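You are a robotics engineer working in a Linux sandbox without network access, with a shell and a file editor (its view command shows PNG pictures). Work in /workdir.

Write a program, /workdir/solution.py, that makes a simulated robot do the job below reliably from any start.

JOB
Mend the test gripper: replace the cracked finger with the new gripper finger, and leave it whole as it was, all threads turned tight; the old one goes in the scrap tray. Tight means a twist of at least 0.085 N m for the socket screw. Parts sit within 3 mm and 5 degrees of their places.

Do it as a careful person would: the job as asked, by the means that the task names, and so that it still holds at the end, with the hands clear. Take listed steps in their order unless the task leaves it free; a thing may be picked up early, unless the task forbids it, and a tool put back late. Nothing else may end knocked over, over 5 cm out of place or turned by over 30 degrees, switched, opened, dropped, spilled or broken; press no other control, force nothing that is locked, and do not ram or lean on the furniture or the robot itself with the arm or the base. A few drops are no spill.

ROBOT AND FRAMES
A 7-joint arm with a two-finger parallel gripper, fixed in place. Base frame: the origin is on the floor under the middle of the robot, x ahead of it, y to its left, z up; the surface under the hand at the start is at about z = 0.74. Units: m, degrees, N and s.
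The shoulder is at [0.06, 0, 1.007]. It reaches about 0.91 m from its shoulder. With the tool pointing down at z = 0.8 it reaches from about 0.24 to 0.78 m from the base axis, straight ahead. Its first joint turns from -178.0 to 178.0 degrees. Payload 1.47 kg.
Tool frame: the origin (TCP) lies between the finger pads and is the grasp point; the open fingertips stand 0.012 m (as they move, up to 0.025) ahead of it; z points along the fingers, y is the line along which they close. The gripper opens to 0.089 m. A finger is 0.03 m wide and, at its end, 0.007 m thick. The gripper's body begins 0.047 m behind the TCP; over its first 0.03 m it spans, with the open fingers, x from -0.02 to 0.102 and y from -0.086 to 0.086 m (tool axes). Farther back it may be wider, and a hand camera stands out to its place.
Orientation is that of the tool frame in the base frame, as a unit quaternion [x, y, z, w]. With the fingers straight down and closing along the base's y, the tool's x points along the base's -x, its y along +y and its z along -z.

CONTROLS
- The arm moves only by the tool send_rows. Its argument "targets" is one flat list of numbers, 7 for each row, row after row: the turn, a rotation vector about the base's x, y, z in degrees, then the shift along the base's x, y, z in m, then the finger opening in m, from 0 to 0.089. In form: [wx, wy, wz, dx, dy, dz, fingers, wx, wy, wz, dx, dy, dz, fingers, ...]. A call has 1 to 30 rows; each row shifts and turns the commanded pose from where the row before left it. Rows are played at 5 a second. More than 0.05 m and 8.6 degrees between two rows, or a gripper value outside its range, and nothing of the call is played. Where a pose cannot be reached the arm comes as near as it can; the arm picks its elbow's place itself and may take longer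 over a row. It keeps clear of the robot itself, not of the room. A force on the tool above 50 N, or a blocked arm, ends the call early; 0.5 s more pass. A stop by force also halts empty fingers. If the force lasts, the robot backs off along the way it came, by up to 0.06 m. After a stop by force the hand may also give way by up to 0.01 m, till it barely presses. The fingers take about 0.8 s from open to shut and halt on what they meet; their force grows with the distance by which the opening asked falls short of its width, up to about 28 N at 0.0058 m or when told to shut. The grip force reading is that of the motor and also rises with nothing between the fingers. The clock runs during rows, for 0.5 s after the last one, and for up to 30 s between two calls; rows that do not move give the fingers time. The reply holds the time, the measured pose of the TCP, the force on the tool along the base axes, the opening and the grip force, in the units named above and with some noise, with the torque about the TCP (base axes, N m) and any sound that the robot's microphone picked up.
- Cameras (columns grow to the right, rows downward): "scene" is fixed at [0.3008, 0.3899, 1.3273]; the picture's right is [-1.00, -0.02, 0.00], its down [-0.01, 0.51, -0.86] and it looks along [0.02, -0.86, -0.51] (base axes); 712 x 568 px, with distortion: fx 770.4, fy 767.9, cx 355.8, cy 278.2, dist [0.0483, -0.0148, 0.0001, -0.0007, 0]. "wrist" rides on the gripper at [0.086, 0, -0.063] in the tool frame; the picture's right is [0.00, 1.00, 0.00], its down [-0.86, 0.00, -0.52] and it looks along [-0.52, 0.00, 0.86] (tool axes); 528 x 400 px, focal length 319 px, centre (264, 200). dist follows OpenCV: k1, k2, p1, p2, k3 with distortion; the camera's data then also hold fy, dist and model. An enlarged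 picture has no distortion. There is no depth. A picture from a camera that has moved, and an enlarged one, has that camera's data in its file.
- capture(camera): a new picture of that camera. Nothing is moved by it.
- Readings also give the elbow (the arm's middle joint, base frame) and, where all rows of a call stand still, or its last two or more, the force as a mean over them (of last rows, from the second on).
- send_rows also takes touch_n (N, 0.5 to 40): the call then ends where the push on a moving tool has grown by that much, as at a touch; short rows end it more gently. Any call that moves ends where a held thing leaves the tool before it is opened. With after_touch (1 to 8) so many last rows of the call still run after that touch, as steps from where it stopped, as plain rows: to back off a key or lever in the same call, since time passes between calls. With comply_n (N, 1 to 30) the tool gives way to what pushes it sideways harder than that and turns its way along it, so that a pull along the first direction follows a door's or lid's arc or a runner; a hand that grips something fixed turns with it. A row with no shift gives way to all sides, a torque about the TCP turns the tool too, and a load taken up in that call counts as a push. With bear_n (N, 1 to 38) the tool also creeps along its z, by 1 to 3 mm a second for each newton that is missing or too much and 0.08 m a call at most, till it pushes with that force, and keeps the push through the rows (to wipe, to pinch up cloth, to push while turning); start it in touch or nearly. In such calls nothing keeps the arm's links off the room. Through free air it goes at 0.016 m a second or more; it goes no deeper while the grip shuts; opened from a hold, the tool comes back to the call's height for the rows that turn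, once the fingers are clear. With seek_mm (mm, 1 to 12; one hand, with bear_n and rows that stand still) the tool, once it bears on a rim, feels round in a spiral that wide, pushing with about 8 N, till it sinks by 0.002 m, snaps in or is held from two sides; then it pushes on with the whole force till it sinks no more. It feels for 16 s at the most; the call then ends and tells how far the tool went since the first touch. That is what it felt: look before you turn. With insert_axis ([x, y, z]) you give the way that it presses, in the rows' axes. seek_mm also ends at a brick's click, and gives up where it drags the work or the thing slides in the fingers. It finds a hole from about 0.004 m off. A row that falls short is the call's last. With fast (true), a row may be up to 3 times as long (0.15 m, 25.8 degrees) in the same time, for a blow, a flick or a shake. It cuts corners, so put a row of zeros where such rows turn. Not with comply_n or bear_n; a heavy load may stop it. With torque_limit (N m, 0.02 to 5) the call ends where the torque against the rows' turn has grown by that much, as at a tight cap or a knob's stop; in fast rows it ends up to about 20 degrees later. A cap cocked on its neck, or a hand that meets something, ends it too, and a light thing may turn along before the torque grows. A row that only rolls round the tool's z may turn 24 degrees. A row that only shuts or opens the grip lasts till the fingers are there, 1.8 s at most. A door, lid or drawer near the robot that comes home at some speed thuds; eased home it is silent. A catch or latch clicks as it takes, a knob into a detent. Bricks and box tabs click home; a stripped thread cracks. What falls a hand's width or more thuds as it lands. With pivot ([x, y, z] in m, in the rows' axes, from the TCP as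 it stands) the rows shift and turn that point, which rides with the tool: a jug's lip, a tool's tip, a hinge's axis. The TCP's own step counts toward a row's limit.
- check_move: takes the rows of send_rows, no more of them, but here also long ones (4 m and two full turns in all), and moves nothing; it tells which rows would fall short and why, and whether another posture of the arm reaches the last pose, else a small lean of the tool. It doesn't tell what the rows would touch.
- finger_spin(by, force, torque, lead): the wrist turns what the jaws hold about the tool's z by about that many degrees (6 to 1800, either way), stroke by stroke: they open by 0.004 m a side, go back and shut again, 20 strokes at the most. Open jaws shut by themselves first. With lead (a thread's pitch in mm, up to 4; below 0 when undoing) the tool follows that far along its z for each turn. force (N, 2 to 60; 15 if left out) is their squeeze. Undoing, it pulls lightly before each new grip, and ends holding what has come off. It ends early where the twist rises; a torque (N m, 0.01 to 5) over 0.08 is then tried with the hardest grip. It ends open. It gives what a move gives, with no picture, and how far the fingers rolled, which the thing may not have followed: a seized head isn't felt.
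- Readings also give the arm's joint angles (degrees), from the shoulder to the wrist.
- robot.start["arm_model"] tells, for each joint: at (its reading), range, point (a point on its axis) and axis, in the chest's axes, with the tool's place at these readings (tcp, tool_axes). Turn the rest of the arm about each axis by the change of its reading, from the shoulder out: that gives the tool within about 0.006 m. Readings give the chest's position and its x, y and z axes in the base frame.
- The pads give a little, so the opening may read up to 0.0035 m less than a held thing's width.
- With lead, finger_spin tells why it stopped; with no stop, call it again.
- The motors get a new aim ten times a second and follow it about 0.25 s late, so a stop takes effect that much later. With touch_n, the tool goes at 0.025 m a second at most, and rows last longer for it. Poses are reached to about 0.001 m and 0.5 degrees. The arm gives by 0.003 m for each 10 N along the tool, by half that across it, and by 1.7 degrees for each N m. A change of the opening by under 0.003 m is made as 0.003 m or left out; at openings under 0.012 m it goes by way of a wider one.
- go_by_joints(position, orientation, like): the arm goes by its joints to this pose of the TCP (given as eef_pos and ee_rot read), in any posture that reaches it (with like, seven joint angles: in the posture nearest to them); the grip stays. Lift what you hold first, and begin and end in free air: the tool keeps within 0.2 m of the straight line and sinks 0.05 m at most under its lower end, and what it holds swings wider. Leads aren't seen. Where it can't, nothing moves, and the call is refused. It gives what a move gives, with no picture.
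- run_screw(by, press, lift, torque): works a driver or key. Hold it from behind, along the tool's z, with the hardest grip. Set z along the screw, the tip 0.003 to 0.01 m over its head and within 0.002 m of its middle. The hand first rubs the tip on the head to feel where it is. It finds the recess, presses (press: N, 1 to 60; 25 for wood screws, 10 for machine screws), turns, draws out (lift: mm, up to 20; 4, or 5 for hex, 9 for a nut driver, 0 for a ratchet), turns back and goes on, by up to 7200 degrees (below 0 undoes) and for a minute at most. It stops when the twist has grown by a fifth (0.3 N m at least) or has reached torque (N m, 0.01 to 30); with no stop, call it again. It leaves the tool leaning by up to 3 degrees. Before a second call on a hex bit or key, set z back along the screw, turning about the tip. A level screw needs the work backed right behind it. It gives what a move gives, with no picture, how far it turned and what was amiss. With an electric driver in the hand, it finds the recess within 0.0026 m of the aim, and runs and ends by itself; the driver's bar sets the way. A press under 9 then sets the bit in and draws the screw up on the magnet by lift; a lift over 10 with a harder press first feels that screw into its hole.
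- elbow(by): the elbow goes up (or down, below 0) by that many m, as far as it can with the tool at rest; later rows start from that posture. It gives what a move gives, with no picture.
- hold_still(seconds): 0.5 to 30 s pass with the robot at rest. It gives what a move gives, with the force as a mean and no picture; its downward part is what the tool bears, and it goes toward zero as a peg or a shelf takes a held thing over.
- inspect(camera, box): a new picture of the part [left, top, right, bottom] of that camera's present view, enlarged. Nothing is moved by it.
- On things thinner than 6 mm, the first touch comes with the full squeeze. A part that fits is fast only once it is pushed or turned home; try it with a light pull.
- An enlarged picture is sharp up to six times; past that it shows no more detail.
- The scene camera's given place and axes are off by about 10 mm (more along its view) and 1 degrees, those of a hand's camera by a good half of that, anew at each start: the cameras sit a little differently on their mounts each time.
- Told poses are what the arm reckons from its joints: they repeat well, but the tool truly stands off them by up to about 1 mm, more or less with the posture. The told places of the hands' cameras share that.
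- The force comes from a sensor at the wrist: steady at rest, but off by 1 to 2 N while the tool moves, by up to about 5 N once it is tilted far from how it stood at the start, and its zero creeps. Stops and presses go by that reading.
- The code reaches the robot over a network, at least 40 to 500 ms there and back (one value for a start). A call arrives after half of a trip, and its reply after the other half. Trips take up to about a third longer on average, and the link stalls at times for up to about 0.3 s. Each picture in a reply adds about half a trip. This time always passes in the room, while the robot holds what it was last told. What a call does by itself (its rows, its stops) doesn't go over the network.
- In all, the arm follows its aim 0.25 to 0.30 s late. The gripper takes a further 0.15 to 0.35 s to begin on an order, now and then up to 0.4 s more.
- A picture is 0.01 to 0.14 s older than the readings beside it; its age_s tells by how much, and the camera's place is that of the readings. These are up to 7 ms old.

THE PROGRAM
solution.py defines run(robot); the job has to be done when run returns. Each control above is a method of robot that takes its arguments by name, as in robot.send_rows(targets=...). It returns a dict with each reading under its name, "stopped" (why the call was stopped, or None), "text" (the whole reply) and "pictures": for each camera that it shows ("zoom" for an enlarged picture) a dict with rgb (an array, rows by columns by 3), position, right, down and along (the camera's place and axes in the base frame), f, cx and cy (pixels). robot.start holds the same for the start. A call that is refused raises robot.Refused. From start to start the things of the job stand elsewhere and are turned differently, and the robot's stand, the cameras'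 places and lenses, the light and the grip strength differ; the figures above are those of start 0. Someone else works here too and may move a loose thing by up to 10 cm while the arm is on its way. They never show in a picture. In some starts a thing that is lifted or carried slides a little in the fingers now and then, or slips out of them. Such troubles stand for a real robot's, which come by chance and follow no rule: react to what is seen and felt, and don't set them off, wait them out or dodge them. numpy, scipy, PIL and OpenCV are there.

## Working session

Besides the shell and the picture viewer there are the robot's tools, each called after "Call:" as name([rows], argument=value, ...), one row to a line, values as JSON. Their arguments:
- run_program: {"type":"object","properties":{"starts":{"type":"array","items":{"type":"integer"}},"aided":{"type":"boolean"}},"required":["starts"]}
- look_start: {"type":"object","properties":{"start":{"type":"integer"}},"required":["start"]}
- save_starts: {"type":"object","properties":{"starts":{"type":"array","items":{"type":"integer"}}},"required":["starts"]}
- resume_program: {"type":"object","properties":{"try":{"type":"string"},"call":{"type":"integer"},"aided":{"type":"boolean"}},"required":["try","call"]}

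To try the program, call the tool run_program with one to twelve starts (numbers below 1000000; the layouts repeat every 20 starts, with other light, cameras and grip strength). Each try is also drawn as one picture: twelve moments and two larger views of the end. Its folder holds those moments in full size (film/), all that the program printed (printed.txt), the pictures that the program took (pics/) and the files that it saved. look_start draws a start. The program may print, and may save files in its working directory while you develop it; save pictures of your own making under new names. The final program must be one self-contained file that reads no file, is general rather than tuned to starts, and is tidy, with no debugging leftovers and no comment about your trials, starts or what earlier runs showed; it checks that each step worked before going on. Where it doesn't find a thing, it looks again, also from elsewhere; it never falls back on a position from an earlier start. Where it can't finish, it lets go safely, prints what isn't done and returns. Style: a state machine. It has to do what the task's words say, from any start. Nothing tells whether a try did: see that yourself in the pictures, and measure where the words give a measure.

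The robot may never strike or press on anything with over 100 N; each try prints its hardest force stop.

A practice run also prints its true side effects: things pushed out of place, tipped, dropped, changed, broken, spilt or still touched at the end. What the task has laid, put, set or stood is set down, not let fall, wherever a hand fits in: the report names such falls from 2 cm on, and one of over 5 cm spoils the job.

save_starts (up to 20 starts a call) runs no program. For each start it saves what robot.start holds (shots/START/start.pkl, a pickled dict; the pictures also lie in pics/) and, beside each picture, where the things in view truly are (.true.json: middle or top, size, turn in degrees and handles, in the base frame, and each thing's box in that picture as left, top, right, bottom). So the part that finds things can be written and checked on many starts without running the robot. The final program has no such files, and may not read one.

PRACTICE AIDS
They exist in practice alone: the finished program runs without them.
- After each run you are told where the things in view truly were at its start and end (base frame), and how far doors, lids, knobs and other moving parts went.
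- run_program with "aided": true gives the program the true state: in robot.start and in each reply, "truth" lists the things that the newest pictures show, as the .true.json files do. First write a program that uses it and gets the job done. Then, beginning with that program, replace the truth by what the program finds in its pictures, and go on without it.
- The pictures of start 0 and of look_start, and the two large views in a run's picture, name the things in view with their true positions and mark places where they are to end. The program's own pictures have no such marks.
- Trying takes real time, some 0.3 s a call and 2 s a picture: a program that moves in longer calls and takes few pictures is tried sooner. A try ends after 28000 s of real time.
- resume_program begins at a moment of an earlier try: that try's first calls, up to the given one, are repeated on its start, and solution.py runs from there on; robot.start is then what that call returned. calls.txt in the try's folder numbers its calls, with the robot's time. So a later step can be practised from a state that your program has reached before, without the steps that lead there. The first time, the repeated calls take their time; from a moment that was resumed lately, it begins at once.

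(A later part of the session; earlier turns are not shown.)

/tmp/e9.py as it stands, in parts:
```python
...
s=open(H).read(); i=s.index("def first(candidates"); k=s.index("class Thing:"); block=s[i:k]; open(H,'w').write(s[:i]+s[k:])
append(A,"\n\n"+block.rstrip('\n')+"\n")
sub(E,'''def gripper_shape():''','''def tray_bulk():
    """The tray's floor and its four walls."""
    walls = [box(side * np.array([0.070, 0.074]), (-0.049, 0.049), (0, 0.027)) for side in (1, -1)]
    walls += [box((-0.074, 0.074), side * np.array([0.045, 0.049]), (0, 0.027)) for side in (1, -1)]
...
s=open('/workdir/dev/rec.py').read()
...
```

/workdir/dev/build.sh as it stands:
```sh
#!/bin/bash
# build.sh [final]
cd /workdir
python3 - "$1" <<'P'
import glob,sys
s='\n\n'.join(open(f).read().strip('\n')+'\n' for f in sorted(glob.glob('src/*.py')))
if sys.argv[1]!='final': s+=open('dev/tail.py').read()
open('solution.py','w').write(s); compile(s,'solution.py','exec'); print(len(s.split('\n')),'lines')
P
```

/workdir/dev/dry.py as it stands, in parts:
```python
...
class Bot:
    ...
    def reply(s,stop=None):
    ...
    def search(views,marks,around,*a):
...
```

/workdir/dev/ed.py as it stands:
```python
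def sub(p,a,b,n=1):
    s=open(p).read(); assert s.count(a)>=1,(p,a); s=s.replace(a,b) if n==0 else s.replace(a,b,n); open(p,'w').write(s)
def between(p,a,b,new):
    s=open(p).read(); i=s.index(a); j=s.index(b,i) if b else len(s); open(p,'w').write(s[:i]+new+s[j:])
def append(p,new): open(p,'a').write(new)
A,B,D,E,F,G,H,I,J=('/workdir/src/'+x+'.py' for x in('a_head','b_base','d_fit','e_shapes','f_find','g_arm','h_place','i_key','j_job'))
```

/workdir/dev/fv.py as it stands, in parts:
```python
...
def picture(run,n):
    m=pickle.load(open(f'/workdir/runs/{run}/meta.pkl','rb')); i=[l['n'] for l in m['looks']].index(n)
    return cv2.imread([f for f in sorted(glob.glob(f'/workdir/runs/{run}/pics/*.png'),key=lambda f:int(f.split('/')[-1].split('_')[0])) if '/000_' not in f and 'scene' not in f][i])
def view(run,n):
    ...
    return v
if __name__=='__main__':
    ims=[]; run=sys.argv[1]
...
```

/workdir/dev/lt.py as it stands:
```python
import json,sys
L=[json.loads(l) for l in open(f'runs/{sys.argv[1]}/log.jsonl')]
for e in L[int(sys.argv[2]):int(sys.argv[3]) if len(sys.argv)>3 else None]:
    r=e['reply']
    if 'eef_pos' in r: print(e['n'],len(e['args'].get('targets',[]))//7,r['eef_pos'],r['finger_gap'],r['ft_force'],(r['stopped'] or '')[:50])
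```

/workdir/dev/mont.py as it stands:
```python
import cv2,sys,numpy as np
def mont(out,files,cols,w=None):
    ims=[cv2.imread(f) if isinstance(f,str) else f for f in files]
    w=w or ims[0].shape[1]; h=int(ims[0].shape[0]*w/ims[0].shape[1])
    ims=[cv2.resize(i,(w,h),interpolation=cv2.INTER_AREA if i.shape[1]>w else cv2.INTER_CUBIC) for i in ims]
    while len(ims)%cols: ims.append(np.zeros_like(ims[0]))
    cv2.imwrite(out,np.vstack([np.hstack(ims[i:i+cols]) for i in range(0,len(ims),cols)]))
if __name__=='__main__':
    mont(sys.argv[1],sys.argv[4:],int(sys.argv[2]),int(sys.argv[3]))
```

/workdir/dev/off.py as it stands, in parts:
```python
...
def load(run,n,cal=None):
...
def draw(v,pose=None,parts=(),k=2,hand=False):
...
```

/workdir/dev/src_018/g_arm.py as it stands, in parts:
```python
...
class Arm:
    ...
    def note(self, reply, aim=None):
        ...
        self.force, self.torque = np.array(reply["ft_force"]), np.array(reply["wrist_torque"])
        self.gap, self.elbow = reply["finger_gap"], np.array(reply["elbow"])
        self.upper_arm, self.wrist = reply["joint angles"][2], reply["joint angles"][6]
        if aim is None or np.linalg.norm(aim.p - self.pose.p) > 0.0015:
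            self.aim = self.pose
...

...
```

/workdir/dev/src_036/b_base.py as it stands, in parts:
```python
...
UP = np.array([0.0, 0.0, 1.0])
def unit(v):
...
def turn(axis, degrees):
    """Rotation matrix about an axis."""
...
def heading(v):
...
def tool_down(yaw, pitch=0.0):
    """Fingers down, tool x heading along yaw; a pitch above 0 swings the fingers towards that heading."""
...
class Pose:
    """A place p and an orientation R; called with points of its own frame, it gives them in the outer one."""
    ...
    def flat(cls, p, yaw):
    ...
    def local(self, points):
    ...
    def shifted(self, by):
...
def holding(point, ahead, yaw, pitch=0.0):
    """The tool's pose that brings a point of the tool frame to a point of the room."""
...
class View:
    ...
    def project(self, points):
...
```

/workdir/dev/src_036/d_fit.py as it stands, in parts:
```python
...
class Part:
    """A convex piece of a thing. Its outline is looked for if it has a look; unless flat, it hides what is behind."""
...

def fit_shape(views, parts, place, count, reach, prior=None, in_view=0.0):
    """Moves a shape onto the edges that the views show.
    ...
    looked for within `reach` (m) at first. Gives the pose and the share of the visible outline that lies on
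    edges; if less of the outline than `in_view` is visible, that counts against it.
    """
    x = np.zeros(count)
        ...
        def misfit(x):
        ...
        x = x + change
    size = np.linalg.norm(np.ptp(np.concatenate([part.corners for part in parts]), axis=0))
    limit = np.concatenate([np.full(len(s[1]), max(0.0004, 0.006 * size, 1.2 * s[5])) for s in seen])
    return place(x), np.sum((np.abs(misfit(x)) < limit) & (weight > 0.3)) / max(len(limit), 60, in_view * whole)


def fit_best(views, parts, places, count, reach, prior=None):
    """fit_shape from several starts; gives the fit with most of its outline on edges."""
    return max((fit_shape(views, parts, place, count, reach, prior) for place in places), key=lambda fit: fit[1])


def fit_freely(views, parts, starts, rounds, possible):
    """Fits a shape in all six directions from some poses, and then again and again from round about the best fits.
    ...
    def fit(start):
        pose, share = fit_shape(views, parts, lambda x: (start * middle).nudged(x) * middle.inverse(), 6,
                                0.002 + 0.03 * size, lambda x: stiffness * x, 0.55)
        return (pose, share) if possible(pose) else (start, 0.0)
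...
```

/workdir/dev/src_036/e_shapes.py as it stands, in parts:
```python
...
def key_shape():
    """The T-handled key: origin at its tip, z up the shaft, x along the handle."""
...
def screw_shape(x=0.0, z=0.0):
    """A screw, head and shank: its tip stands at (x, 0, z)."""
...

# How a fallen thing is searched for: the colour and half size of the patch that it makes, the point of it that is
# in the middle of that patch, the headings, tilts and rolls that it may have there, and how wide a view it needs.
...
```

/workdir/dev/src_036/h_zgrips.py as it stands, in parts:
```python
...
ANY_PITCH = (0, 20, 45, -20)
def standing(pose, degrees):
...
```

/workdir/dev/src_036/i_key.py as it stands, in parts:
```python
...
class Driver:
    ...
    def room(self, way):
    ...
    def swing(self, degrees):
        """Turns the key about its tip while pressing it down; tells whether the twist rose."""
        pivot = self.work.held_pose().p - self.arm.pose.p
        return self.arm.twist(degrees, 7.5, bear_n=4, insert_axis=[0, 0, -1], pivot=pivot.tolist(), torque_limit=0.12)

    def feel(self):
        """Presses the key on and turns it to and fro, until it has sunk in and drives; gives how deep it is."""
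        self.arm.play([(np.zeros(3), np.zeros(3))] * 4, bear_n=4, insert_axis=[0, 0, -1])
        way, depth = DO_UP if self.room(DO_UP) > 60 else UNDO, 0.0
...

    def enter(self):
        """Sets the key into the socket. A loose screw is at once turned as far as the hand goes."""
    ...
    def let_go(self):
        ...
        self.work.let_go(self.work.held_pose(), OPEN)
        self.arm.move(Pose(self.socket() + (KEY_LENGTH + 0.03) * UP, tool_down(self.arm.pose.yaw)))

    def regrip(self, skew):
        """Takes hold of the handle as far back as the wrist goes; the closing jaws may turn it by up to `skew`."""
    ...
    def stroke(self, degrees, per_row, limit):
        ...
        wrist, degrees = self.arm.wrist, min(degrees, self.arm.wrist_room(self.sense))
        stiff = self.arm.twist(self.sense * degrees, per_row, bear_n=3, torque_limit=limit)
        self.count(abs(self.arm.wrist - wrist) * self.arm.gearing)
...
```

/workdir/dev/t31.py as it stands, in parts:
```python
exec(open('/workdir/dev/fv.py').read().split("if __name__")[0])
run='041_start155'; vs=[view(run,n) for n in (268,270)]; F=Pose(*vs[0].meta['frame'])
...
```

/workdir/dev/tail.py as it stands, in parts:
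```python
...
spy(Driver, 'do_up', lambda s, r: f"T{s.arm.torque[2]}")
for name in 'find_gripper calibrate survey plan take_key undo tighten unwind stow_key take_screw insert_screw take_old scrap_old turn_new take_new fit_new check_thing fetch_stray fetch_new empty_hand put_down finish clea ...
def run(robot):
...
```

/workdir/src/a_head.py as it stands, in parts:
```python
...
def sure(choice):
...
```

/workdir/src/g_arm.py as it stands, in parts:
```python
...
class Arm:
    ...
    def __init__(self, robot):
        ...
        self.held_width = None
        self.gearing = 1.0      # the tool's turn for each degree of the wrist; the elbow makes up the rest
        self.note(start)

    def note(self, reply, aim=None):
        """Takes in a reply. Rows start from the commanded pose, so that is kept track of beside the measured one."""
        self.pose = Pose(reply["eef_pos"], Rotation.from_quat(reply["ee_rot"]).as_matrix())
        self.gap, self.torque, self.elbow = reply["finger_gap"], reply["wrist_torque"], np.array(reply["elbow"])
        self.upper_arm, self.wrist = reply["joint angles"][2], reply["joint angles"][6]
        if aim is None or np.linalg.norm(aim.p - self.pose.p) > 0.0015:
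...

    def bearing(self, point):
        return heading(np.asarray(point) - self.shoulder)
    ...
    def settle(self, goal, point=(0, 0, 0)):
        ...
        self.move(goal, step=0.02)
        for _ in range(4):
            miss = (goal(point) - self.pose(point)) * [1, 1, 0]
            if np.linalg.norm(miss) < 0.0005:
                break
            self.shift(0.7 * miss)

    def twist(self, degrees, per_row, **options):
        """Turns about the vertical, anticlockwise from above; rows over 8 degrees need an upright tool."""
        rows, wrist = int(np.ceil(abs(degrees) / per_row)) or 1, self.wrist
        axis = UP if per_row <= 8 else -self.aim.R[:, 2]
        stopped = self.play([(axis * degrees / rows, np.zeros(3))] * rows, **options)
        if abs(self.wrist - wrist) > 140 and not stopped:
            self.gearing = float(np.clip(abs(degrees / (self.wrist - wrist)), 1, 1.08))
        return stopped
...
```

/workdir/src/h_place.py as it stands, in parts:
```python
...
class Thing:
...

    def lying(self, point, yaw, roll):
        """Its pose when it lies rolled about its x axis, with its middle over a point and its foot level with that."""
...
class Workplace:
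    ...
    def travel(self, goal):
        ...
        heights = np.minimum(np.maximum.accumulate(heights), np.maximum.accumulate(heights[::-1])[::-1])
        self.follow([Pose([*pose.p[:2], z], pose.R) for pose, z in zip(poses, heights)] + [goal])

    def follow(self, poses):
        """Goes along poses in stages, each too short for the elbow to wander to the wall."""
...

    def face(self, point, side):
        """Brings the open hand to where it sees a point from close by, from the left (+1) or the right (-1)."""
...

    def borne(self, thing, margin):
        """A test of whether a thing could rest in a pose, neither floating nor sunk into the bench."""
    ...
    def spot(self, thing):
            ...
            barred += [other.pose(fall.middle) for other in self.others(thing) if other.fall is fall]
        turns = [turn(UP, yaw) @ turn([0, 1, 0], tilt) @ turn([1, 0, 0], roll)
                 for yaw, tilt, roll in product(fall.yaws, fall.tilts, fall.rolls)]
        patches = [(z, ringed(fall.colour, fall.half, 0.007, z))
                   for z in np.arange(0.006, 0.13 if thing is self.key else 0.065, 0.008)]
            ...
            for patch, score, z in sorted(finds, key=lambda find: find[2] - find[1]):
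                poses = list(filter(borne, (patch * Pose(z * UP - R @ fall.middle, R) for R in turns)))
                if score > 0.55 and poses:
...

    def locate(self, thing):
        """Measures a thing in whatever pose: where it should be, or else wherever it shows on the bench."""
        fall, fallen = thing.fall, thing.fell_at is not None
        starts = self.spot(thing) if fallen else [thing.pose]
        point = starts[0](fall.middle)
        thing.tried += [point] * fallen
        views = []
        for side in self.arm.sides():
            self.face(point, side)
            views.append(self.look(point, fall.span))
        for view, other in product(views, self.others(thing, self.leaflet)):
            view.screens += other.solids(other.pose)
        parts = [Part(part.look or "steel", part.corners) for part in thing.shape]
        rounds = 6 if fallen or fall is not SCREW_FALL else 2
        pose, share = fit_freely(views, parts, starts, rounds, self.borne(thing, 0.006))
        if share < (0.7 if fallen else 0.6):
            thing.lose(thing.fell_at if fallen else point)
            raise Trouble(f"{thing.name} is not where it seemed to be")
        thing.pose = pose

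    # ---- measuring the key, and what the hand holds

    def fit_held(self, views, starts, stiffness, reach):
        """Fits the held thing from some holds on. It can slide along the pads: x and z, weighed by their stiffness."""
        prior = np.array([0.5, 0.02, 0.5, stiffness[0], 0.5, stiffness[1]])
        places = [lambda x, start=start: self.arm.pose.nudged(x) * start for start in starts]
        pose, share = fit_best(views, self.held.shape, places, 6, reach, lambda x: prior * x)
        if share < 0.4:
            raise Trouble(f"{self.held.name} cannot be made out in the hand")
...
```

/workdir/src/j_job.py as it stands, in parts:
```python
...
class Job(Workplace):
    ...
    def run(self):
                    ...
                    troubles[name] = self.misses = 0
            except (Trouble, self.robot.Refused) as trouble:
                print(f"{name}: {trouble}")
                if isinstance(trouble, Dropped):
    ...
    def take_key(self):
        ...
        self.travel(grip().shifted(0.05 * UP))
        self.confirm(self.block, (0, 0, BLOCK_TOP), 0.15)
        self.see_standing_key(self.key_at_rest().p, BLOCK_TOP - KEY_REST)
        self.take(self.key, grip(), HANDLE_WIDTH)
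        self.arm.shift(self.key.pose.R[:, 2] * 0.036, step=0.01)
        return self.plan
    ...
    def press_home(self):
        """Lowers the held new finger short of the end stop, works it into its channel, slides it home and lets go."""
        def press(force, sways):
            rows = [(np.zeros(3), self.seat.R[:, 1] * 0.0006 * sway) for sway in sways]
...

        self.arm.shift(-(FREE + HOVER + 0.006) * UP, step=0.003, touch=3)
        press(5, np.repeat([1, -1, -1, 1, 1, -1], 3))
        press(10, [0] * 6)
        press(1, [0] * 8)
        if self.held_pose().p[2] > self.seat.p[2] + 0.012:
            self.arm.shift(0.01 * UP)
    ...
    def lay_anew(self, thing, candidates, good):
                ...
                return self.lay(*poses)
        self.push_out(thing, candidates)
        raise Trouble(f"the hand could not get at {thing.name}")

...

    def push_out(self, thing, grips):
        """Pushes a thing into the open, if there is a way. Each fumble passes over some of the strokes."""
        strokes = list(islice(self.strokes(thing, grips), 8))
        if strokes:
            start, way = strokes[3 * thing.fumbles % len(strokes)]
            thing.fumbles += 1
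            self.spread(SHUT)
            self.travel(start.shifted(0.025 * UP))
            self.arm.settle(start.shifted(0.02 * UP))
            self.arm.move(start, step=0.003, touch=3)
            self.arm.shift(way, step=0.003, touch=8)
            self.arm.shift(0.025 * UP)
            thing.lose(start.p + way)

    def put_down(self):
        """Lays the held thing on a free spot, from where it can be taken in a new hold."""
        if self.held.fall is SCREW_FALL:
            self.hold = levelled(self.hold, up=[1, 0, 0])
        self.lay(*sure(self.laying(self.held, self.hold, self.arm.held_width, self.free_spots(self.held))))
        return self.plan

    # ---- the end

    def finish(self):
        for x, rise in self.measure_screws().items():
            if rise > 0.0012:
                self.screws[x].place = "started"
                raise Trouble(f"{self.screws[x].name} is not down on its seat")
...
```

```bash
cd /workdir; export OMP_NUM_THREADS=1; cp -r src dev/src_041; cat dev/off.py; python3 - <<'E'
import glob,re
n=0
for d in sorted(glob.glob('runs/0[2-4]*')):
    try: L=open(d+'/notes.txt').read().split('\n')
    except: continue
    for i,l in enumerate(L):
        if ' spot the' in l and 'screw' in l:
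            print(d[5:],l[:70],'|',L[i+1][:130].replace('locate the','')); n+=1
print(n)
E
```

```text
# offline helpers
import glob,sys,pickle,json,time
for f in sorted(glob.glob('/workdir/src/*.py')): exec(open(f).read())
sys.path.insert(0,'/workdir/dev')
from mont import mont
def true_fixture(T):
    cf=T['cracked finger'][0]; yaw=cf['yaw']+90; f=Pose.flat([*cf['centre'][:2],BENCH],yaw)
    return Pose.flat(f(0.037,-0.003,0),yaw)
def load(run,n,cal=None):
    r=pickle.load(open(f'{run}/{n}.pkl','rb')); cam,p=list(r['pictures'].items())[0]
    v=View(p,(r.get('cal',np.zeros(6)) if cal is None else cal) if p['position'][2]<1.25 else np.zeros(6))
    v.tool=Pose(*r['tool']) if 'tool' in r else None; v.gap=r.get('gap'); v.T={}
    if v.tool is not None and v.gap is not None: v.screens=[Part(None,v.tool(b)) for b in hand_shape(v.gap)[:6]]
    for t in r.get('truth') or []: v.T.setdefault(t['name'],[]).append(t)
    return v
def draw(v,pose=None,parts=(),k=2,hand=False):
    im=cv2.resize(np.clip(v.rgb[:,:,::-1],0,255).astype(np.uint8),None,fx=k,fy=k,interpolation=cv2.INTER_CUBIC)
    if pose is not None:
        for look,pts,n in outline(v,pose,parts):
            for q in v.project(pose(pts)) if len(pts) else []: cv2.circle(im,tuple(int(round((c+0.5)*k-0.5)) for c in q),1,(0,255,255),-1)
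    for h in v.screens if hand else []: cv2.polylines(im,[np.int32((cv2.convexHull(np.float32(v.project(h.corners)))+0.5)*k)],True,(255,0,255),1)
    return im
020_start26 [245 t437]    spot the rear screw [-186.5, 7.7, 6.0] y-41 n72 | [249 t447]     rear screw mid [-181.0, 10.0, 2.7] true [-182.4, 9.2, 4.0] tilt 80 up [-0.0, 0.98, 0.19] y-77.0 q0.85
021_start46 [252 t454]    spot the rear screw [-169.9, 27.7, 6.0] y-49 n72 | [256 t465]     rear screw mid [-171.4, 23.3, 3.5] true [-170.8, 22.7, 4.0] tilt 81 up [0.0, 0.99, 0.16] y169.0 q0.85
021_start5 [260 t471]    spot the rear screw [-170.8, 13.5, 6.0] y-41 n72 | [264 t481]     rear screw mid [-171.7, 7.7, 4.4] true [-171.6, 7.9, 4.0] tilt 81 up [0.2, 0.93, 0.32] y-166.3 q0.86
023_start76 [209 t409]    spot the front screw [-170.9, 110.8, 6.0] y-2 n72 | [213 t420]     front screw mid [-173.0, 116.7, 3.3] true [-174.3, 117.0, 4.0] tilt 81 up [-0.14, 0.97, 0.21] y2.4 q0.92
023_start76 [330 t642]    spot the front screw [-42.1, -120.3, 38.0] y48 n72 | [334 t652]     front screw mid [-53.7, -126.9, 11.9] true [-50.6, -125.2, 11.0] tilt 16 up [0.21, 0.19, 0.96] y163.7 q0.
023_start76 [343 t679]    spot the rear screw [-42.6, -121.8, 38.0] y44 n72 | [347 t688]     rear screw mid [-50.6, -125.1, 10.2] true [-50.6, -125.2, 11.0] tilt 16 up [-0.11, -0.2, 0.97] y148.9 q0.
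029_start96 [252 t452]    spot the rear screw [20.1, -38.3, 6.0] y0 n72 | [256 t464]     rear screw mid [19.4, -37.9, 19.0] up [-0.01, 0.03, -1.0] y-5.4 q0.86
029_start96 [278 t518]    spot the rear screw [-109.7, -105.7, 6.0] y-4 n72 | [282 t528]     rear screw mid [-106.1, -102.8, 4.3] up [-0.14, 0.97, 0.19] y-59.9 q0.85
029_start98 [265 t483]    spot the front screw [-259.9, 197.6, 6.0] y-4 n72 | [270 t496] !! Trouble the front screw is not where it seemed to be q0.20 s0.27
029_start98 [275 t519]    spot the front screw [-169.2, 118.3, 6.0] y4 n72 | [279 t530]     front screw mid [-168.2, 122.4, 4.1] up [-0.29, 0.9, 0.32] y-17.2 q0.86
030_start103 [215 t376]    spot the front screw [-87.2, -50.4, 6.0] y-41 n72 | [219 t387]     front screw mid [-84.0, -50.1, 5.0] up [-0.13, 0.98, 0.17] y-79.0 q0.83
030_start107 [316 t530]    spot the rear screw [-137.3, -104.7, 38.0] y117 n72 | [320 t540] !! Trouble the rear screw is not where it seemed to be q0.41 s0.92
030_start107 [326 t563]    spot the rear screw [-125.5, -108.3, 46.0] y117 n36 | [330 t573] !! Trouble the rear screw is not where it seemed to be q0.30 s0.92
030_start107 [335 t594]    spot the rear screw [-34.3, -128.2, 22.0] y41 n72 | [341 t605] !! Trouble the rear screw is not where it seemed to be q0.44 s0.80
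030_start107 [346 t628]    spot the rear screw [-114.3, -113.7, 46.0] y111 n36 | [350 t637] !! Trouble the rear screw is not where it seemed to be q0.34 s0.82
030_start107 [355 t659]    spot the rear screw [-84.3, -119.1, 30.0] y123 n72 | [360 t670] !! Trouble the rear screw is not where it seemed to be q0.31 s0.77
030_start107 [365 t696]    spot the rear screw [-56.1, -125.1, 30.0] y45 n72 | [370 t707]     rear screw mid [-68.7, -128.7, 23.3] up [-0.09, 0.1, -0.99] y-165.8 q0.69
036_start5 [243 t425]    spot the front screw [-162.9, 30.0, 6.0] y-49 n72 | [247 t436]     front screw mid [-165.0, 24.0, 2.8] up [-0.05, 0.96, 0.29] y156.4 q0.88
036_start5 [267 t494]    spot the front screw [-155.9, -6.5, 6.0] y-41 n72 | [271 t504]     front screw mid [-160.2, -2.1, 3.2] up [-0.14, 0.97, 0.21] y44.0 q0.95
038_start115 [52 t889]    spot the front screw [-114.2, -161.3, 54.0] y-45 n18 | [56 t899] !! Trouble the front screw is not where it seemed to be q0.26 s0.89
038_start115 [60 t918]    spot the front screw [-127.7, -163.0, 22.0] y11 n72 | [65 t929] !! Trouble the front screw is not where it seemed to be q0.53 s0.74
038_start115 [69 t950]    spot the front screw [-63.8, -110.3, 6.0] y-1 n72 | [75 t962]     front screw mid [-64.9, -108.9, 9.6] up [-0.0, 0.0, -1.0] y18.7 q0.95
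038_start115 [83 t982]    spot the rear screw [-113.7, -161.2, 54.0] y-45 n18 | [87 t992] !! Trouble the rear screw is not where it seemed to be q0.30 s0.89
038_start115 [91 t1012]    spot the rear screw [-75.6, -65.9, 22.0] y-49 n72 | [96 t1024] !! Trouble the rear screw is not where it seemed to be q0.51 s0.70
038_start115 [100 t1045]    spot the rear screw [-80.9, -77.0, 22.0] y23 n72 | [105 t1056] !! Trouble the rear screw is not where it seemed to be q0.44 s0.68
038_start115 [109 t1077]    spot the rear screw [-114.3, -148.8, 46.0] y23 n36 | [115 t1089] !! Trouble the rear screw is not where it seemed to be q0.34 s0.66
038_start115 [119 t1111]    spot the rear screw [-107.1, -138.2, 54.0] y23 n18 | [125 t1123] !! Trouble the rear screw is not where it seemed to be q0.36 s0.66
038_start115 [129 t1141]    spot the rear screw [-88.1, -87.6, 14.0] y23 n72 | [135 t1154] !! Trouble the rear screw is not where it seemed to be q0.48 s0.67
038_start115 [139 t1172]    spot the rear screw [-80.0, -124.2, 6.0] y-15 n72 | [144 t1184]     rear screw mid [-72.3, -137.1, 2.9] up [0.23, 0.89, -0.39] y-161.1 q0.71
041_start144 [218 t394]    spot the front screw [-167.8, -5.3, 6.0] y49 n72 | [222 t404]     front screw mid [-170.1, 0.8, 3.7] up [-0.14, 0.97, 0.21] y12.3 q0.91
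041_start155 [266 t450]    spot the rear screw [-170.6, -5.9, 6.0] y-41 n72 | [270 t460]     rear screw mid [-171.8, -6.0, 10.5] up [-0.0, 0.01, -1.0] y-161.0 q0.72
041_start156 [304 t652]    spot the rear screw [-209.3, 62.6, 6.0] y4 n72 | [308 t664]     rear screw mid [-203.7, 61.3, 2.8] up [-0.02, 0.96, 0.27] y-117.7 q0.89
32
```

```bash
cd /workdir; export OMP_NUM_THREADS=1; cat > dev/t32.py <<'E'
exec(open('/workdir/dev/fv.py').read().split("if __name__")[0])
import re,ast,inspect
src=open('/workdir/src/d_fit.py').read()
body=src[src.index('def fit_shape'):src.index('def fit_best')]
body=body[:body.index('    size = np.linalg')]+'''    size = np.linalg.norm(np.ptp(np.concatenate([part.corners for part in parts]), axis=0))
    limit = np.concatenate([np.full(len(s[1]), max(0.0004, 0.006 * size, 1.2 * s[5])) for s in seen])
    off=misfit(x); den=max(len(limit), 60, in_view * whole); ok=weight>0.3
    nr=np.concatenate([s[2] for s in seen]); vid=np.concatenate([np.full(len(s[1]),id(s[0])) for s in seen])
    sh=np.array(list(product(np.linspace(-0.0005,0.0005,5),repeat=2)))
    hit=(np.abs(off[:,None]+nr@sh.T)<limit[:,None])&ok[:,None]
    hit2=(np.abs(off[:,None]+nr@sh.T)<0.7*limit[:,None])&ok[:,None]
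    S=[np.sum((np.abs(off)<limit)&ok)/den,np.sum((np.abs(off)<1.5*limit)&ok)/den,sum(hit[vid==v].sum(0).max() for v in set(vid))/den,sum(hit2[vid==v].sum(0).max() for v in set(vid))/den]
    pose=place(x); pose.S=S
    return pose,S[0]
'''
exec(body)
cases=[]
for d in sorted(glob.glob('/workdir/runs/0[2-4]*')):
    try: L=open(d+'/notes.txt').read().split('\n')
    except: continue
    for i,l in enumerate(L):
        if ' spot the' in l and 'screw' in l:
            m=re.search(r'screw (\[.*?\]) y(-?\d+)',l); cases.append((d.split('/')[-1],int(L[i+1][1:].split()[0]),np.array(ast.literal_eval(m[1]))/1000,float(m[2]),'Trouble' in L[i+1]))
for run,n,pt,y,bad in cases[int(sys.argv[1])::2]:
    m=pickle.load(open(f'/workdir/runs/{run}/meta.pkl','rb')); ns=[l['n'] for l in m['looks'] if l['n']<=n][-2:]
    try: vs=[view(run,k) for k in ns]
    except Exception as e: print(run,'skip'); continue
    F=Pose(*vs[0].meta['frame']); parts=screw_shape(); fall=SCREW_FALL; res=[]
    corners=np.concatenate([p.corners for p in parts])
    for yaw,roll in product(fall.yaws,fall.rolls):
        R=turn(UP,yaw+F.yaw+y)@turn([1,0,0],roll); st=Pose(F(pt)-R@fall.middle,R)
        pose,q=fit_freely(vs,parts,[st],0,lambda p:p(corners)[:,2].min()>BENCH-0.006)
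        if hasattr(pose,'S'): res.append(pose)
    out=f"{run} {n} {'BAD' if bad else '   '} "
    for name,test in (('lie',lambda z:abs(z)<0.6),('head',lambda z:z<=-0.6),('up',lambda z:z>=0.6)):
        S=np.array([p.S for p in res if test(p.R[2,2])] or [[0]*4]).max(0); out+=f"{name} {' '.join(f'{s:.2f}' for s in S)} | "
    print(out,flush=True)
E
(timeout 560 python3 dev/t32.py 0 > /tmp/a0.txt 2>&1 &  timeout 560 python3 dev/t32.py 1 > /tmp/a1.txt 2>&1; wait); cat /tmp/a0.txt /tmp/a1.txt | sort
```

```text
020_start26 249     lie 0.76 0.86 0.77 0.68 | head 0.51 0.64 0.52 0.42 | up 0.00 0.00 0.00 0.00 | 
021_start46 256     lie 0.85 0.97 0.90 0.80 | head 0.73 0.89 0.73 0.61 | up 0.00 0.00 0.00 0.00 | 
021_start5 264     lie 0.70 0.84 0.75 0.57 | head 0.53 0.66 0.54 0.45 | up 0.00 0.00 0.00 0.00 | 
023_start76 213     lie 0.81 0.94 0.85 0.67 | head 0.67 0.81 0.67 0.57 | up 0.00 0.00 0.00 0.00 | 
023_start76 334     lie 0.30 0.44 0.33 0.25 | head 0.27 0.32 0.27 0.23 | up 0.31 0.39 0.33 0.26 | 
023_start76 347     lie 0.37 0.48 0.40 0.33 | head 0.26 0.30 0.26 0.21 | up 0.32 0.36 0.32 0.26 | 
029_start96 256     lie 0.44 0.53 0.44 0.36 | head 0.85 0.92 0.87 0.79 | up 0.52 0.65 0.54 0.44 | 
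029_start96 282     lie 0.84 0.96 0.84 0.70 | head 0.60 0.74 0.60 0.45 | up 0.00 0.00 0.00 0.00 | 
029_start98 270 BAD lie 0.13 0.14 0.13 0.12 | head 0.12 0.14 0.14 0.11 | up 0.14 0.16 0.15 0.12 | 
029_start98 279     lie 0.77 0.95 0.82 0.67 | head 0.58 0.68 0.58 0.46 | up 0.57 0.75 0.59 0.43 | 
030_start103 219     lie 0.74 0.90 0.74 0.60 | head 0.58 0.72 0.58 0.47 | up 0.70 0.83 0.70 0.51 | 
030_start107 320 BAD lie 0.26 0.28 0.26 0.23 | head 0.16 0.20 0.17 0.14 | up 0.28 0.32 0.29 0.24 | 
030_start107 330 BAD lie 0.33 0.35 0.33 0.29 | head 0.13 0.16 0.14 0.11 | up 0.27 0.30 0.28 0.23 | 
030_start107 341 BAD lie 0.38 0.47 0.40 0.31 | head 0.23 0.26 0.23 0.20 | up 0.34 0.40 0.34 0.29 | 
030_start107 350 BAD lie 0.20 0.23 0.21 0.18 | head 0.12 0.15 0.13 0.10 | up 0.17 0.21 0.17 0.16 | 
030_start107 360 BAD lie 0.25 0.29 0.26 0.23 | head 0.12 0.14 0.14 0.11 | up 0.31 0.36 0.32 0.26 | 
030_start107 370     lie 0.30 0.40 0.32 0.24 | head 0.29 0.36 0.30 0.22 | up 0.30 0.36 0.31 0.24 | 
036_start5 247     lie 0.73 0.86 0.75 0.64 | head 0.65 0.78 0.66 0.52 | up 0.00 0.00 0.00 0.00 | 
036_start5 271     lie 0.83 0.96 0.84 0.71 | head 0.63 0.74 0.63 0.48 | up 0.47 0.59 0.49 0.40 | 
038_start115 105 BAD lie 0.33 0.42 0.34 0.27 | head 0.37 0.43 0.38 0.32 | up 0.40 0.49 0.40 0.33 | 
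038_start115 115 BAD lie 0.40 0.48 0.41 0.32 | head 0.37 0.43 0.38 0.32 | up 0.38 0.48 0.43 0.36 | 
038_start115 125 BAD lie 0.38 0.49 0.38 0.32 | head 0.35 0.43 0.39 0.32 | up 0.39 0.50 0.41 0.34 | 
038_start115 135 BAD lie 0.39 0.49 0.40 0.30 | head 0.39 0.47 0.42 0.35 | up 0.43 0.53 0.43 0.34 | 
038_start115 144     lie 0.45 0.52 0.45 0.35 | head 0.34 0.42 0.36 0.30 | up 0.44 0.50 0.44 0.35 | 
038_start115 56 BAD lie 0.39 0.47 0.39 0.30 | head 0.34 0.44 0.37 0.30 | up 0.39 0.48 0.41 0.34 | 
038_start115 65 BAD lie 0.36 0.44 0.37 0.30 | head 0.35 0.44 0.37 0.32 | up 0.35 0.44 0.39 0.34 | 
038_start115 75     lie 0.39 0.44 0.39 0.30 | head 0.37 0.45 0.38 0.33 | up 0.41 0.50 0.41 0.34 | 
038_start115 87 BAD lie 0.44 0.50 0.44 0.32 | head 0.35 0.44 0.38 0.30 | up 0.41 0.47 0.42 0.36 | 
038_start115 96 BAD lie 0.39 0.48 0.39 0.31 | head 0.46 0.51 0.48 0.38 | up 0.44 0.56 0.46 0.35 | 
041_start144 222     lie 0.82 0.96 0.86 0.72 | head 0.66 0.76 0.67 0.55 | up 0.00 0.00 0.00 0.00 | 
041_start155 270     lie 0.63 0.92 0.81 0.69 | head 0.71 0.84 0.71 0.55 | up 0.55 0.74 0.57 0.47 | 
041_start156 308     lie 0.82 0.89 0.83 0.73 | head 0.56 0.69 0.57 0.47 | up 0.54 0.67 0.54 0.42 | 
```

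```bash
cd /workdir; export OMP_NUM_THREADS=1; python3 - <<'E'
exec(open('/workdir/dev/ed.py').read())
# --- force zero
sub(G,'''the elbow makes up the rest
        self.note(start)
''','''the elbow makes up the rest
        self.zero = 0.0         # the upward force as it reads in free air; it creeps
        self.note(start)
''')
sub(G,'''        self.gap, self.torque, self.elbow = reply["finger_gap"], reply["wrist_torque"], np.array(reply["elbow"])
''','''        self.gap, self.elbow = reply["finger_gap"], np.array(reply["elbow"])
        self.force, self.torque = reply["ft_force"][2], reply["wrist_torque"]
''')
sub(G,'''    def bearing(self, point):''','''    def tare(self):
        self.zero = self.force

    def reading(self, push):
        """What the force reads while the tool pushes down so hard."""
        return max(1.0, float(push + self.zero))

    def press(self, push, shifts):
        """Makes some shifts while creeping down, until the tool pushes so hard."""
        self.play([(np.zeros(3), shift) for shift in shifts], bear_n=self.reading(push), insert_axis=[0, 0, -1])

    def bearing(self, point):''')
sub(H,''' for pose, z in zip(poses, heights)] + [goal])
''',''' for pose, z in zip(poses, heights)] + [goal])
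        self.arm.tare()
''')
sub(I,'''        pivot = self.work.held_pose().p - self.arm.pose.p
        return self.arm.twist(degrees, 7.5, bear_n=4, insert_axis=[0, 0, -1], pivot=pivot.tolist(), torque_limit=0.12)
''','''        pivot, force = (self.work.held_pose().p - self.arm.pose.p).tolist(), self.arm.reading(4)
        return self.arm.twist(degrees, 7.5, bear_n=force, insert_axis=[0, 0, -1], pivot=pivot, torque_limit=0.12)

    def depth(self):
        return self.top[2] - self.work.held_pose().p[2]
''')
between(I,"        self.arm.play([(np.zeros(3), np.zeros(3))] * 4, bear_n=4","    def enter",'''        for _ in range(4):
            self.arm.press(4, np.zeros((4, 3)))
            if self.depth() > -0.003 or self.arm.force > self.arm.reading(2):
                break
        way = DO_UP if self.room(DO_UP) > 60 else UNDO
        for swings in range(6):
            way, sunk = way if self.room(way) > 30 else -way, swings > 0 and self.depth() > 0.0027
            stiff = self.swing(way * min(40 if sunk else 75, self.room(way)))
            if stiff or sunk or not 0.0006 < self.depth() < self.deepest:
                break
        return self.depth()

''')
sub(I,'''(KEY_LENGTH + 0.03) * UP, tool_down(self.arm.pose.yaw)))
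''','''(KEY_LENGTH + 0.03) * UP, tool_down(self.arm.pose.yaw)))
        self.arm.tare()
''')
sub(I,"per_row, bear_n=3, torque_limit=limit","per_row, bear_n=self.arm.reading(3), torque_limit=limit")
between(J,"        def press(force, sways):","        if self.held_pose().p[2] > self.seat.p[2] + 0.012:",'''        self.arm.shift(-(FREE + HOVER + 0.006) * UP, step=0.003, touch=3)
        for push, sways in ((6, np.repeat([1, -1, -1, 1, 1, -1], 3)), (11, [0] * 6), (2, [0] * 8)):
            self.arm.press(push, np.outer(sways, 0.0006 * self.seat.R[:, 1]))
''')
# --- slack
sub(D,"def fit_shape(views, parts, place, count, reach, prior=None, in_view=0.0):","def fit_shape(views, parts, place, count, reach, prior=None, in_view=0.0, slack=0.0):")
sub(D,'''    edges; if less of the outline than `in_view` is visible, that counts against it.
''','''    edges, when each view may be off by `slack`; if less of it than `in_view` is visible, that counts against it.
''')
between(D,"    limit = np.concatenate([np.full(len(s[1])","def fit_best",'''    shifts = np.array(list(product(np.linspace(-slack, slack, 5), repeat=2)))
    hits = Counter()
    for view, points, normals, edge, weight, pixel in seen:
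        off = ((view.project(place(x)(points)) * normals).sum(1) - edge) * pixel + shifts @ normals.T
        hits[view] += np.sum((np.abs(off) < max(0.0004, 0.006 * size, 1.2 * pixel)) & (weight > 0.3), axis=1)
    return place(x), sum(map(max, hits.values())) / max(sum(len(s[1]) for s in seen), 60, in_view * whole)


''')
sub(D,"lambda x: stiffness * x, 0.55)","lambda x: stiffness * x, 0.55, 0.0005)")
# --- fall poses
between(E,"# How a fallen thing is searched for",None,'''
def turns(yaws, tilts, rolls):
    return [turn(UP, yaw) @ turn([0, 1, 0], tilt) @ turn([1, 0, 0], roll)
            for yaw, tilt, roll in product(yaws, tilts, rolls)]


# How a fallen thing is searched for: the colour and half size of the patch that it makes, the point of it that is
# in the middle of that patch, the orientations that it may have there, and how wide a view it needs.
# And how it is laid anew: pairs of its roll when let go and at rest, and the free margin that it needs.
Fall = namedtuple("Fall", "colour half middle turns span layings margin")
KEY_FALL = Fall("red", (0.024, 0.007), (0, 0, KEY_LENGTH),
                turns([0], (0, -20, 20, -45, 45), range(0, 360, 12)) + turns(range(0, 360, 12), [73], [0]), 0.24,
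                [(side * roll, side * 90) for roll in (90, 115, 140, 65, 50) for side in (1, -1)], 0.01)
SCREW_FALL = Fall("changed", (0.0035, 0.0035), (0, 0, 0.017), turns(range(0, 360, 20), [0], (0, 50, 82, 180)), 0.06,
                  [(side * roll, side * 82) for roll in (82, 105, 130, 60) for side in (1, -1)], 0.022)
FINGER_FALL = Fall("changed", (0.055, 0.008), (-0.035, 0, 0.009), turns((0, 180), (0, -14, 14), (0, 90, 180, 270)), 0.2,
                   [(0, 0), (43, 0), (-43, 0), (90, 90), (-90, -90), (133, 90), (-133, -90), (180, 180)], 0.01)
''')
E
grep -n "fall.yaws\|fall.tilts\|fall.rolls" src/*.py dev/rec.py dev/dry.py; python3 dev/lt.py 041_start144 376 388; grep -n "spot\|locate\|!!\|lay\|take the" runs/041_start144/notes.txt | tail -32 | cut -c1-150
```

```text
src/h_place.py:387:                 for yaw, tilt, roll in product(fall.yaws, fall.tilts, fall.rolls)]
377 21 [0.2875, -0.5483, 0.8945] 0.0 [1.0, 1.0, -0.3] stopped in row 17: the held thing left the tool; t
378 1 [0.2874, -0.5481, 0.8945] 0.0884 [1.0, 1.3, 0.1] 
379 19 [0.313, -0.4308, 1.0494] 0.0884 [1.1, 1.1, 0.1] 
381 11 [0.1928, -0.5519, 1.049] 0.0884 [1.1, 1.2, 0.1] 
383 14 [0.0393, -0.5036, 0.8846] 0.0884 [1.2, 1.1, -0.1] 
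385 24 [0.1163, -0.5548, 0.8964] 0.0884 [1.1, 1.2, -0.4] 
387 19 [0.3122, -0.4319, 1.0502] 0.0884 [1.1, 1.2, -0.2] 
128:[363 t663]    locate the rear screw mid [13.1, -0.2, 37.8] up [0.0, 0.02, 1.0] y0.3 q0.93
134:[375 t683]    take the hex key hold [-23.8, -0.0, 88.9] [14.9, 0.0] pitch 13 
137:[377 t689] !! Dropped it slipped out of the fingers q0.96 s0.34
139:[382 t698]    spot the hex key [-126.2, -244.1, 38.0] y69 n58
140:[386 t717] !! Trouble the hex key is not where it seemed to be q0.15 s0.45
142:[390 t747]    spot the hex key [-132.2, -254.7, 22.0] y67 n99
143:[395 t766] !! Trouble the hex key is not where it seemed to be q0.31 s0.46
145:[400 t801]    spot the hex key [-138.8, -268.2, 6.0] y83 n51
146:[406 t822] !! Trouble the hex key is not where it seemed to be q0.33 s0.44
148:[410 t847]    spot the hex key [-120.9, -232.9, 54.0] y73 n30
149:[415 t864] !! Trouble the hex key is not where it seemed to be q0.16 s0.44
151:[420 t889]    spot the hex key [-115.5, -221.8, 70.0] y77 n32
152:[426 t907]    locate the hex key mid [-130.1, -285.0, 16.3] up [-0.95, -0.0, 0.3] y85.8 q0.87
156:[435 t967]    take the hex key hold [-29.0, -0.0, 49.9] [45.4, 0.0] pitch 20 
157:[440 t977]    lay [-191.0, -230.0, 8.0] y-90
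159:[445 t986] !! Trouble the hex key is not where it seemed to be q0.45 s0.46
161:[449 t1012]    spot the hex key [-95.1, -235.3, 14.0] y-149 n93
162:[455 t1027] !! Trouble the hex key is not where it seemed to be q0.39 s0.25
164:[460 t1059]    spot the hex key [-89.1, -224.8, 38.0] y-139 n58
165:[466 t1074] !! Trouble the hex key is not where it seemed to be q0.24 s0.25
167:[471 t1102]    spot the hex key [-101.1, -245.9, 6.0] y53 n51
168:[477 t1118] !! Trouble the hex key is not where it seemed to be q0.18 s0.25
170:[481 t1146]    spot the hex key [-83.2, -214.2, 54.0] y55 n30
171:[487 t1159] !! Trouble the hex key is not where it seemed to be q0.20 s0.25
173:[492 t1185] !! Trouble the hex key is not to be seen q0.99 s0.25
176:[503 t1213] !! Trouble the hex key is not where it seemed to be q0.45 s0.25
178:[507 t1237]    spot the hex key [-96.3, -237.7, 6.0] y-153 n51
179:[512 t1250] !! Trouble the hex key is not where it seemed to be q0.41 s0.25
181:[517 t1279]    spot the hex key [-90.3, -227.1, 30.0] y-139 n86
182:[523 t1295] !! Trouble the hex key is not where it seemed to be q0.32 s0.25
184:[528 t1326]    spot the hex key [-102.3, -248.2, 6.0] y59 n51
185:[534 t1343] !! Trouble the hex key is not where it seemed to be q0.34 s0.25
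```

```bash
cd /workdir; export OMP_NUM_THREADS=1; python3 - <<'E'
exec(open('/workdir/dev/ed.py').read())
between(H,"    def face(self, point, side):","    def borne(",'''    def face(self, point, side, vary=0):
        """Brings the open hand to where it sees a point from close by, from the left (+1) or the right (-1)."""
        angles = ((60, 0), (40, 0), (70, 20), (40, 20), (20, 0), (20, 30), (10, 45), (-10, 0))
        stances = (holding(point, ahead, self.arm.bearing(point) + side * yaw, pitch)
                   for ahead in ((0.01, 0, 0.13), (0.01, 0, 0.19), (0.01, 0.06, 0.15))
                   for yaw, pitch in angles[vary:] + angles[:vary])
        self.spread(OPEN)
        self.travel(sure(first(stances, self.fitting(OPEN))))

''')
sub(H,'''        turns = [turn(UP, yaw) @ turn([0, 1, 0], tilt) @ turn([1, 0, 0], roll)
                 for yaw, tilt, roll in product(fall.yaws, fall.tilts, fall.rolls)]
''','')
sub(H,"poses = list(filter(borne, (patch * Pose(z * UP - R @ fall.middle, R) for R in turns)))","poses = list(filter(borne, thing.poses_at(patch.shifted(z * UP))))")
sub(H,'''    def lying(self, point, yaw, roll):''','''    def poses_at(self, patch):
        """The poses that it may have where it makes a patch in a picture."""
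        return [patch * Pose(-R @ self.fall.middle, R) for R in self.fall.turns]

    def lying(self, point, yaw, roll):''')
between(H,"    def locate(self, thing):","    # ---- measuring the key",'''    def locate(self, thing):
        """Measures a thing in whatever pose: where it should be, or else wherever it shows on the bench."""
        def measure(starts, vary):
            views = []
            for side in self.arm.sides():
                self.face(point, side, vary)
                views.append(self.look(point, fall.span))
            for view, other in product(views, self.others(thing, self.leaflet)):
                view.screens += other.solids(other.pose)
            parts = [Part(part.look or "steel", part.corners) for part in thing.shape]
            rounds = 6 if fallen or fall is not SCREW_FALL else 2
            return fit_freely(views, parts, starts, rounds, self.borne(thing, 0.006))

        fall, fallen = thing.fall, thing.fell_at is not None
        starts = self.spot(thing) if fallen else [thing.pose]
        point = starts[0](fall.middle)
        thing.tried += [point] * fallen
        if thing.fumbles > 1 and not fallen:
            starts += filter(self.borne(thing, 0.016), thing.poses_at(Pose.flat(point, thing.pose.yaw)))
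        pose, share = measure(starts, thing.fumbles % 2)
        if 0.55 < share < 0.75:
            pose, share = max((pose, share), measure([pose, *starts], 2), key=lambda fit: fit[1])
        if share < (0.7 if fallen else 0.6):
            thing.lose(thing.fell_at if fallen else point)
            raise Trouble(f"{thing.name} is not where it seemed to be")
        thing.pose = pose

''')
sub(J,'''            self.confirm(self.block, (0, 0, BLOCK_TOP), 0.15)
        if thing is not self.old and not standing(thing.pose, 45):''','''            self.confirm(self.block, (0, 0, BLOCK_TOP), 0.15)
            if abs(thing.pose.R[2, 0]) > 0.85:
                return self.tip_key_over
        if thing is not self.old and not standing(thing.pose, 45):''')
between(J,"    def push_out(self, thing, grips):","    def put_down",'''    def push_out(self, thing, grips):
        self.push(thing, list(islice(self.strokes(thing, grips), 8)))

    def tip_key_over(self):
        """Lays a key flat that stands on an end of its handle, if possible towards the middle of the bench."""
        key, fits = self.key.pose, self.fitting(SHUT, self.key)
        top = key(0.016 * np.sign(key.R[2, 0]), 0, KEY_LENGTH)
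        ways = sorted((side * 0.036 * unit(key.R[:, 1] * [1, 1, 0]) for side in (1, -1)),
                      key=lambda way: np.linalg.norm(top + way - self.frame(-0.12, -0.1, 0)))
        strokes = [(holding(top - way / 2, (0, 0, FINGERTIP), heading(way) + side, pitch), way)
                   for way, pitch, side in product(ways, ANY_PITCH, (90, -90))]
        self.push(self.key, [(start, way) for start, way in strokes if fits(start, start.shifted(way))])
        return self.plan

    def push(self, thing, strokes):
        """Makes one of some strokes (start, way) with the shut fingertips. Each fumble passes over some of them."""
        start, way = sure(strokes[3 * thing.fumbles % len(strokes)] if strokes else None)
        thing.fumbles += 1
        self.spread(SHUT)
        self.travel(start.shifted(0.025 * UP))
        self.arm.settle(start.shifted(0.02 * UP))
        self.arm.move(start, step=0.003, touch=3)
        self.arm.shift(way, step=0.003, touch=8)
        self.arm.shift(0.025 * UP)
        thing.lose(start.p + way)

''')
sub(J,"        self.push_out(thing, candidates)\n","        self.push(thing, list(islice(self.strokes(thing, candidates), 8)))\n")
between(J,"    def push_out(self, thing, grips):","    def tip_key_over","")
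sub('/workdir/dev/tail.py',"fetch_new empty_hand","fetch_new tip_key_over empty_hand")
E
cat > dev/t33.py <<'E'
exec(open('/workdir/dev/fv.py').read().split("if __name__")[0])
import re
run='041_start144'; m=pickle.load(open(f'/workdir/runs/{run}/meta.pkl','rb')); ims=[]
th=Thing('key','x',key_shape(),fall=KEY_FALL); parts=[Part(p.look or 'steel',p.corners) for p in th.shape]
for n,pt,y in ((386,[-126.2,-244.1,38.0],69),(455,[-95.1,-235.3,14.0],-149),(466,[-89.1,-224.8,38.0],-139)):
    ns=[l['n'] for l in m['looks'] if l['n']<=n][-2:]; vs=[view(run,k) for k in ns]; F=Pose(*vs[0].meta['frame'])
    low=lambda p:p(th.corners)[:,2].min()-BENCH
    starts=[p for p in th.poses_at(Pose.flat(F(np.array(pt)/1000),F.yaw+y)) if abs(low(p))<0.016]; t=time.time()
    pose,q=fit_freely(vs,parts,starts,6,lambda p:abs(low(p))<0.006)
    print(n,len(starts),round(q,2),np.round(pose.R[2],2),np.round(F.local(pose(0,0,KEY_LENGTH))*1000),round(time.time()-t)); ims+=[draw(v,pose,parts) for v in vs]
mont('/workdir/dev/m.png',ims,3,480)
E
python3 dev/t33.py
```

```text
386 88 0.96 [-0.95  0.    0.31] [-127. -245.   27.] 4
455 123 0.99 [-0.96 -0.01  0.29] [ -90. -230.   27.] 6
466 88 1.0 [-0.96 -0.    0.29] [ -91. -230.   29.] 4
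```

```bash
cd /workdir; export OMP_NUM_THREADS=1; python3 - <<'E'
exec(open('/workdir/dev/ed.py').read())
sub(J,'''        start, way = sure(strokes[3 * thing.fumbles % len(strokes)] if strokes else None)
''','''        if not strokes:
            raise Trouble(f"the hand cannot get at {thing.name}")
        start, way = strokes[3 * thing.fumbles % len(strokes)]
''')
sub(J,'''        raise Trouble(f"the hand could not get at {thing.name}")''','''        raise Trouble(f"{thing.name} had to be pushed into the open")''')
sub(J,'''            except (Trouble, self.robot.Refused) as trouble:
                print(f"{name}: {trouble}")''','''            except (Trouble, self.robot.Refused, ValueError) as trouble:
                print(f"{name}: {trouble}")''')
E
awk 'length>120' src/*.py; dev/build.sh; timeout 500 python3 dev/dry.py 0 4 5 2>&1 | tail -8
```

```text
2279 lines
0 t828 <0,12> <-0,12> finish [] 0 []
4 t815 <15,0> <15,0> finish [] 0 []
5 t891 turn_new <[-0.13 -0.2 ],-120> <0,4> <0,4> finish [] 0 []
```

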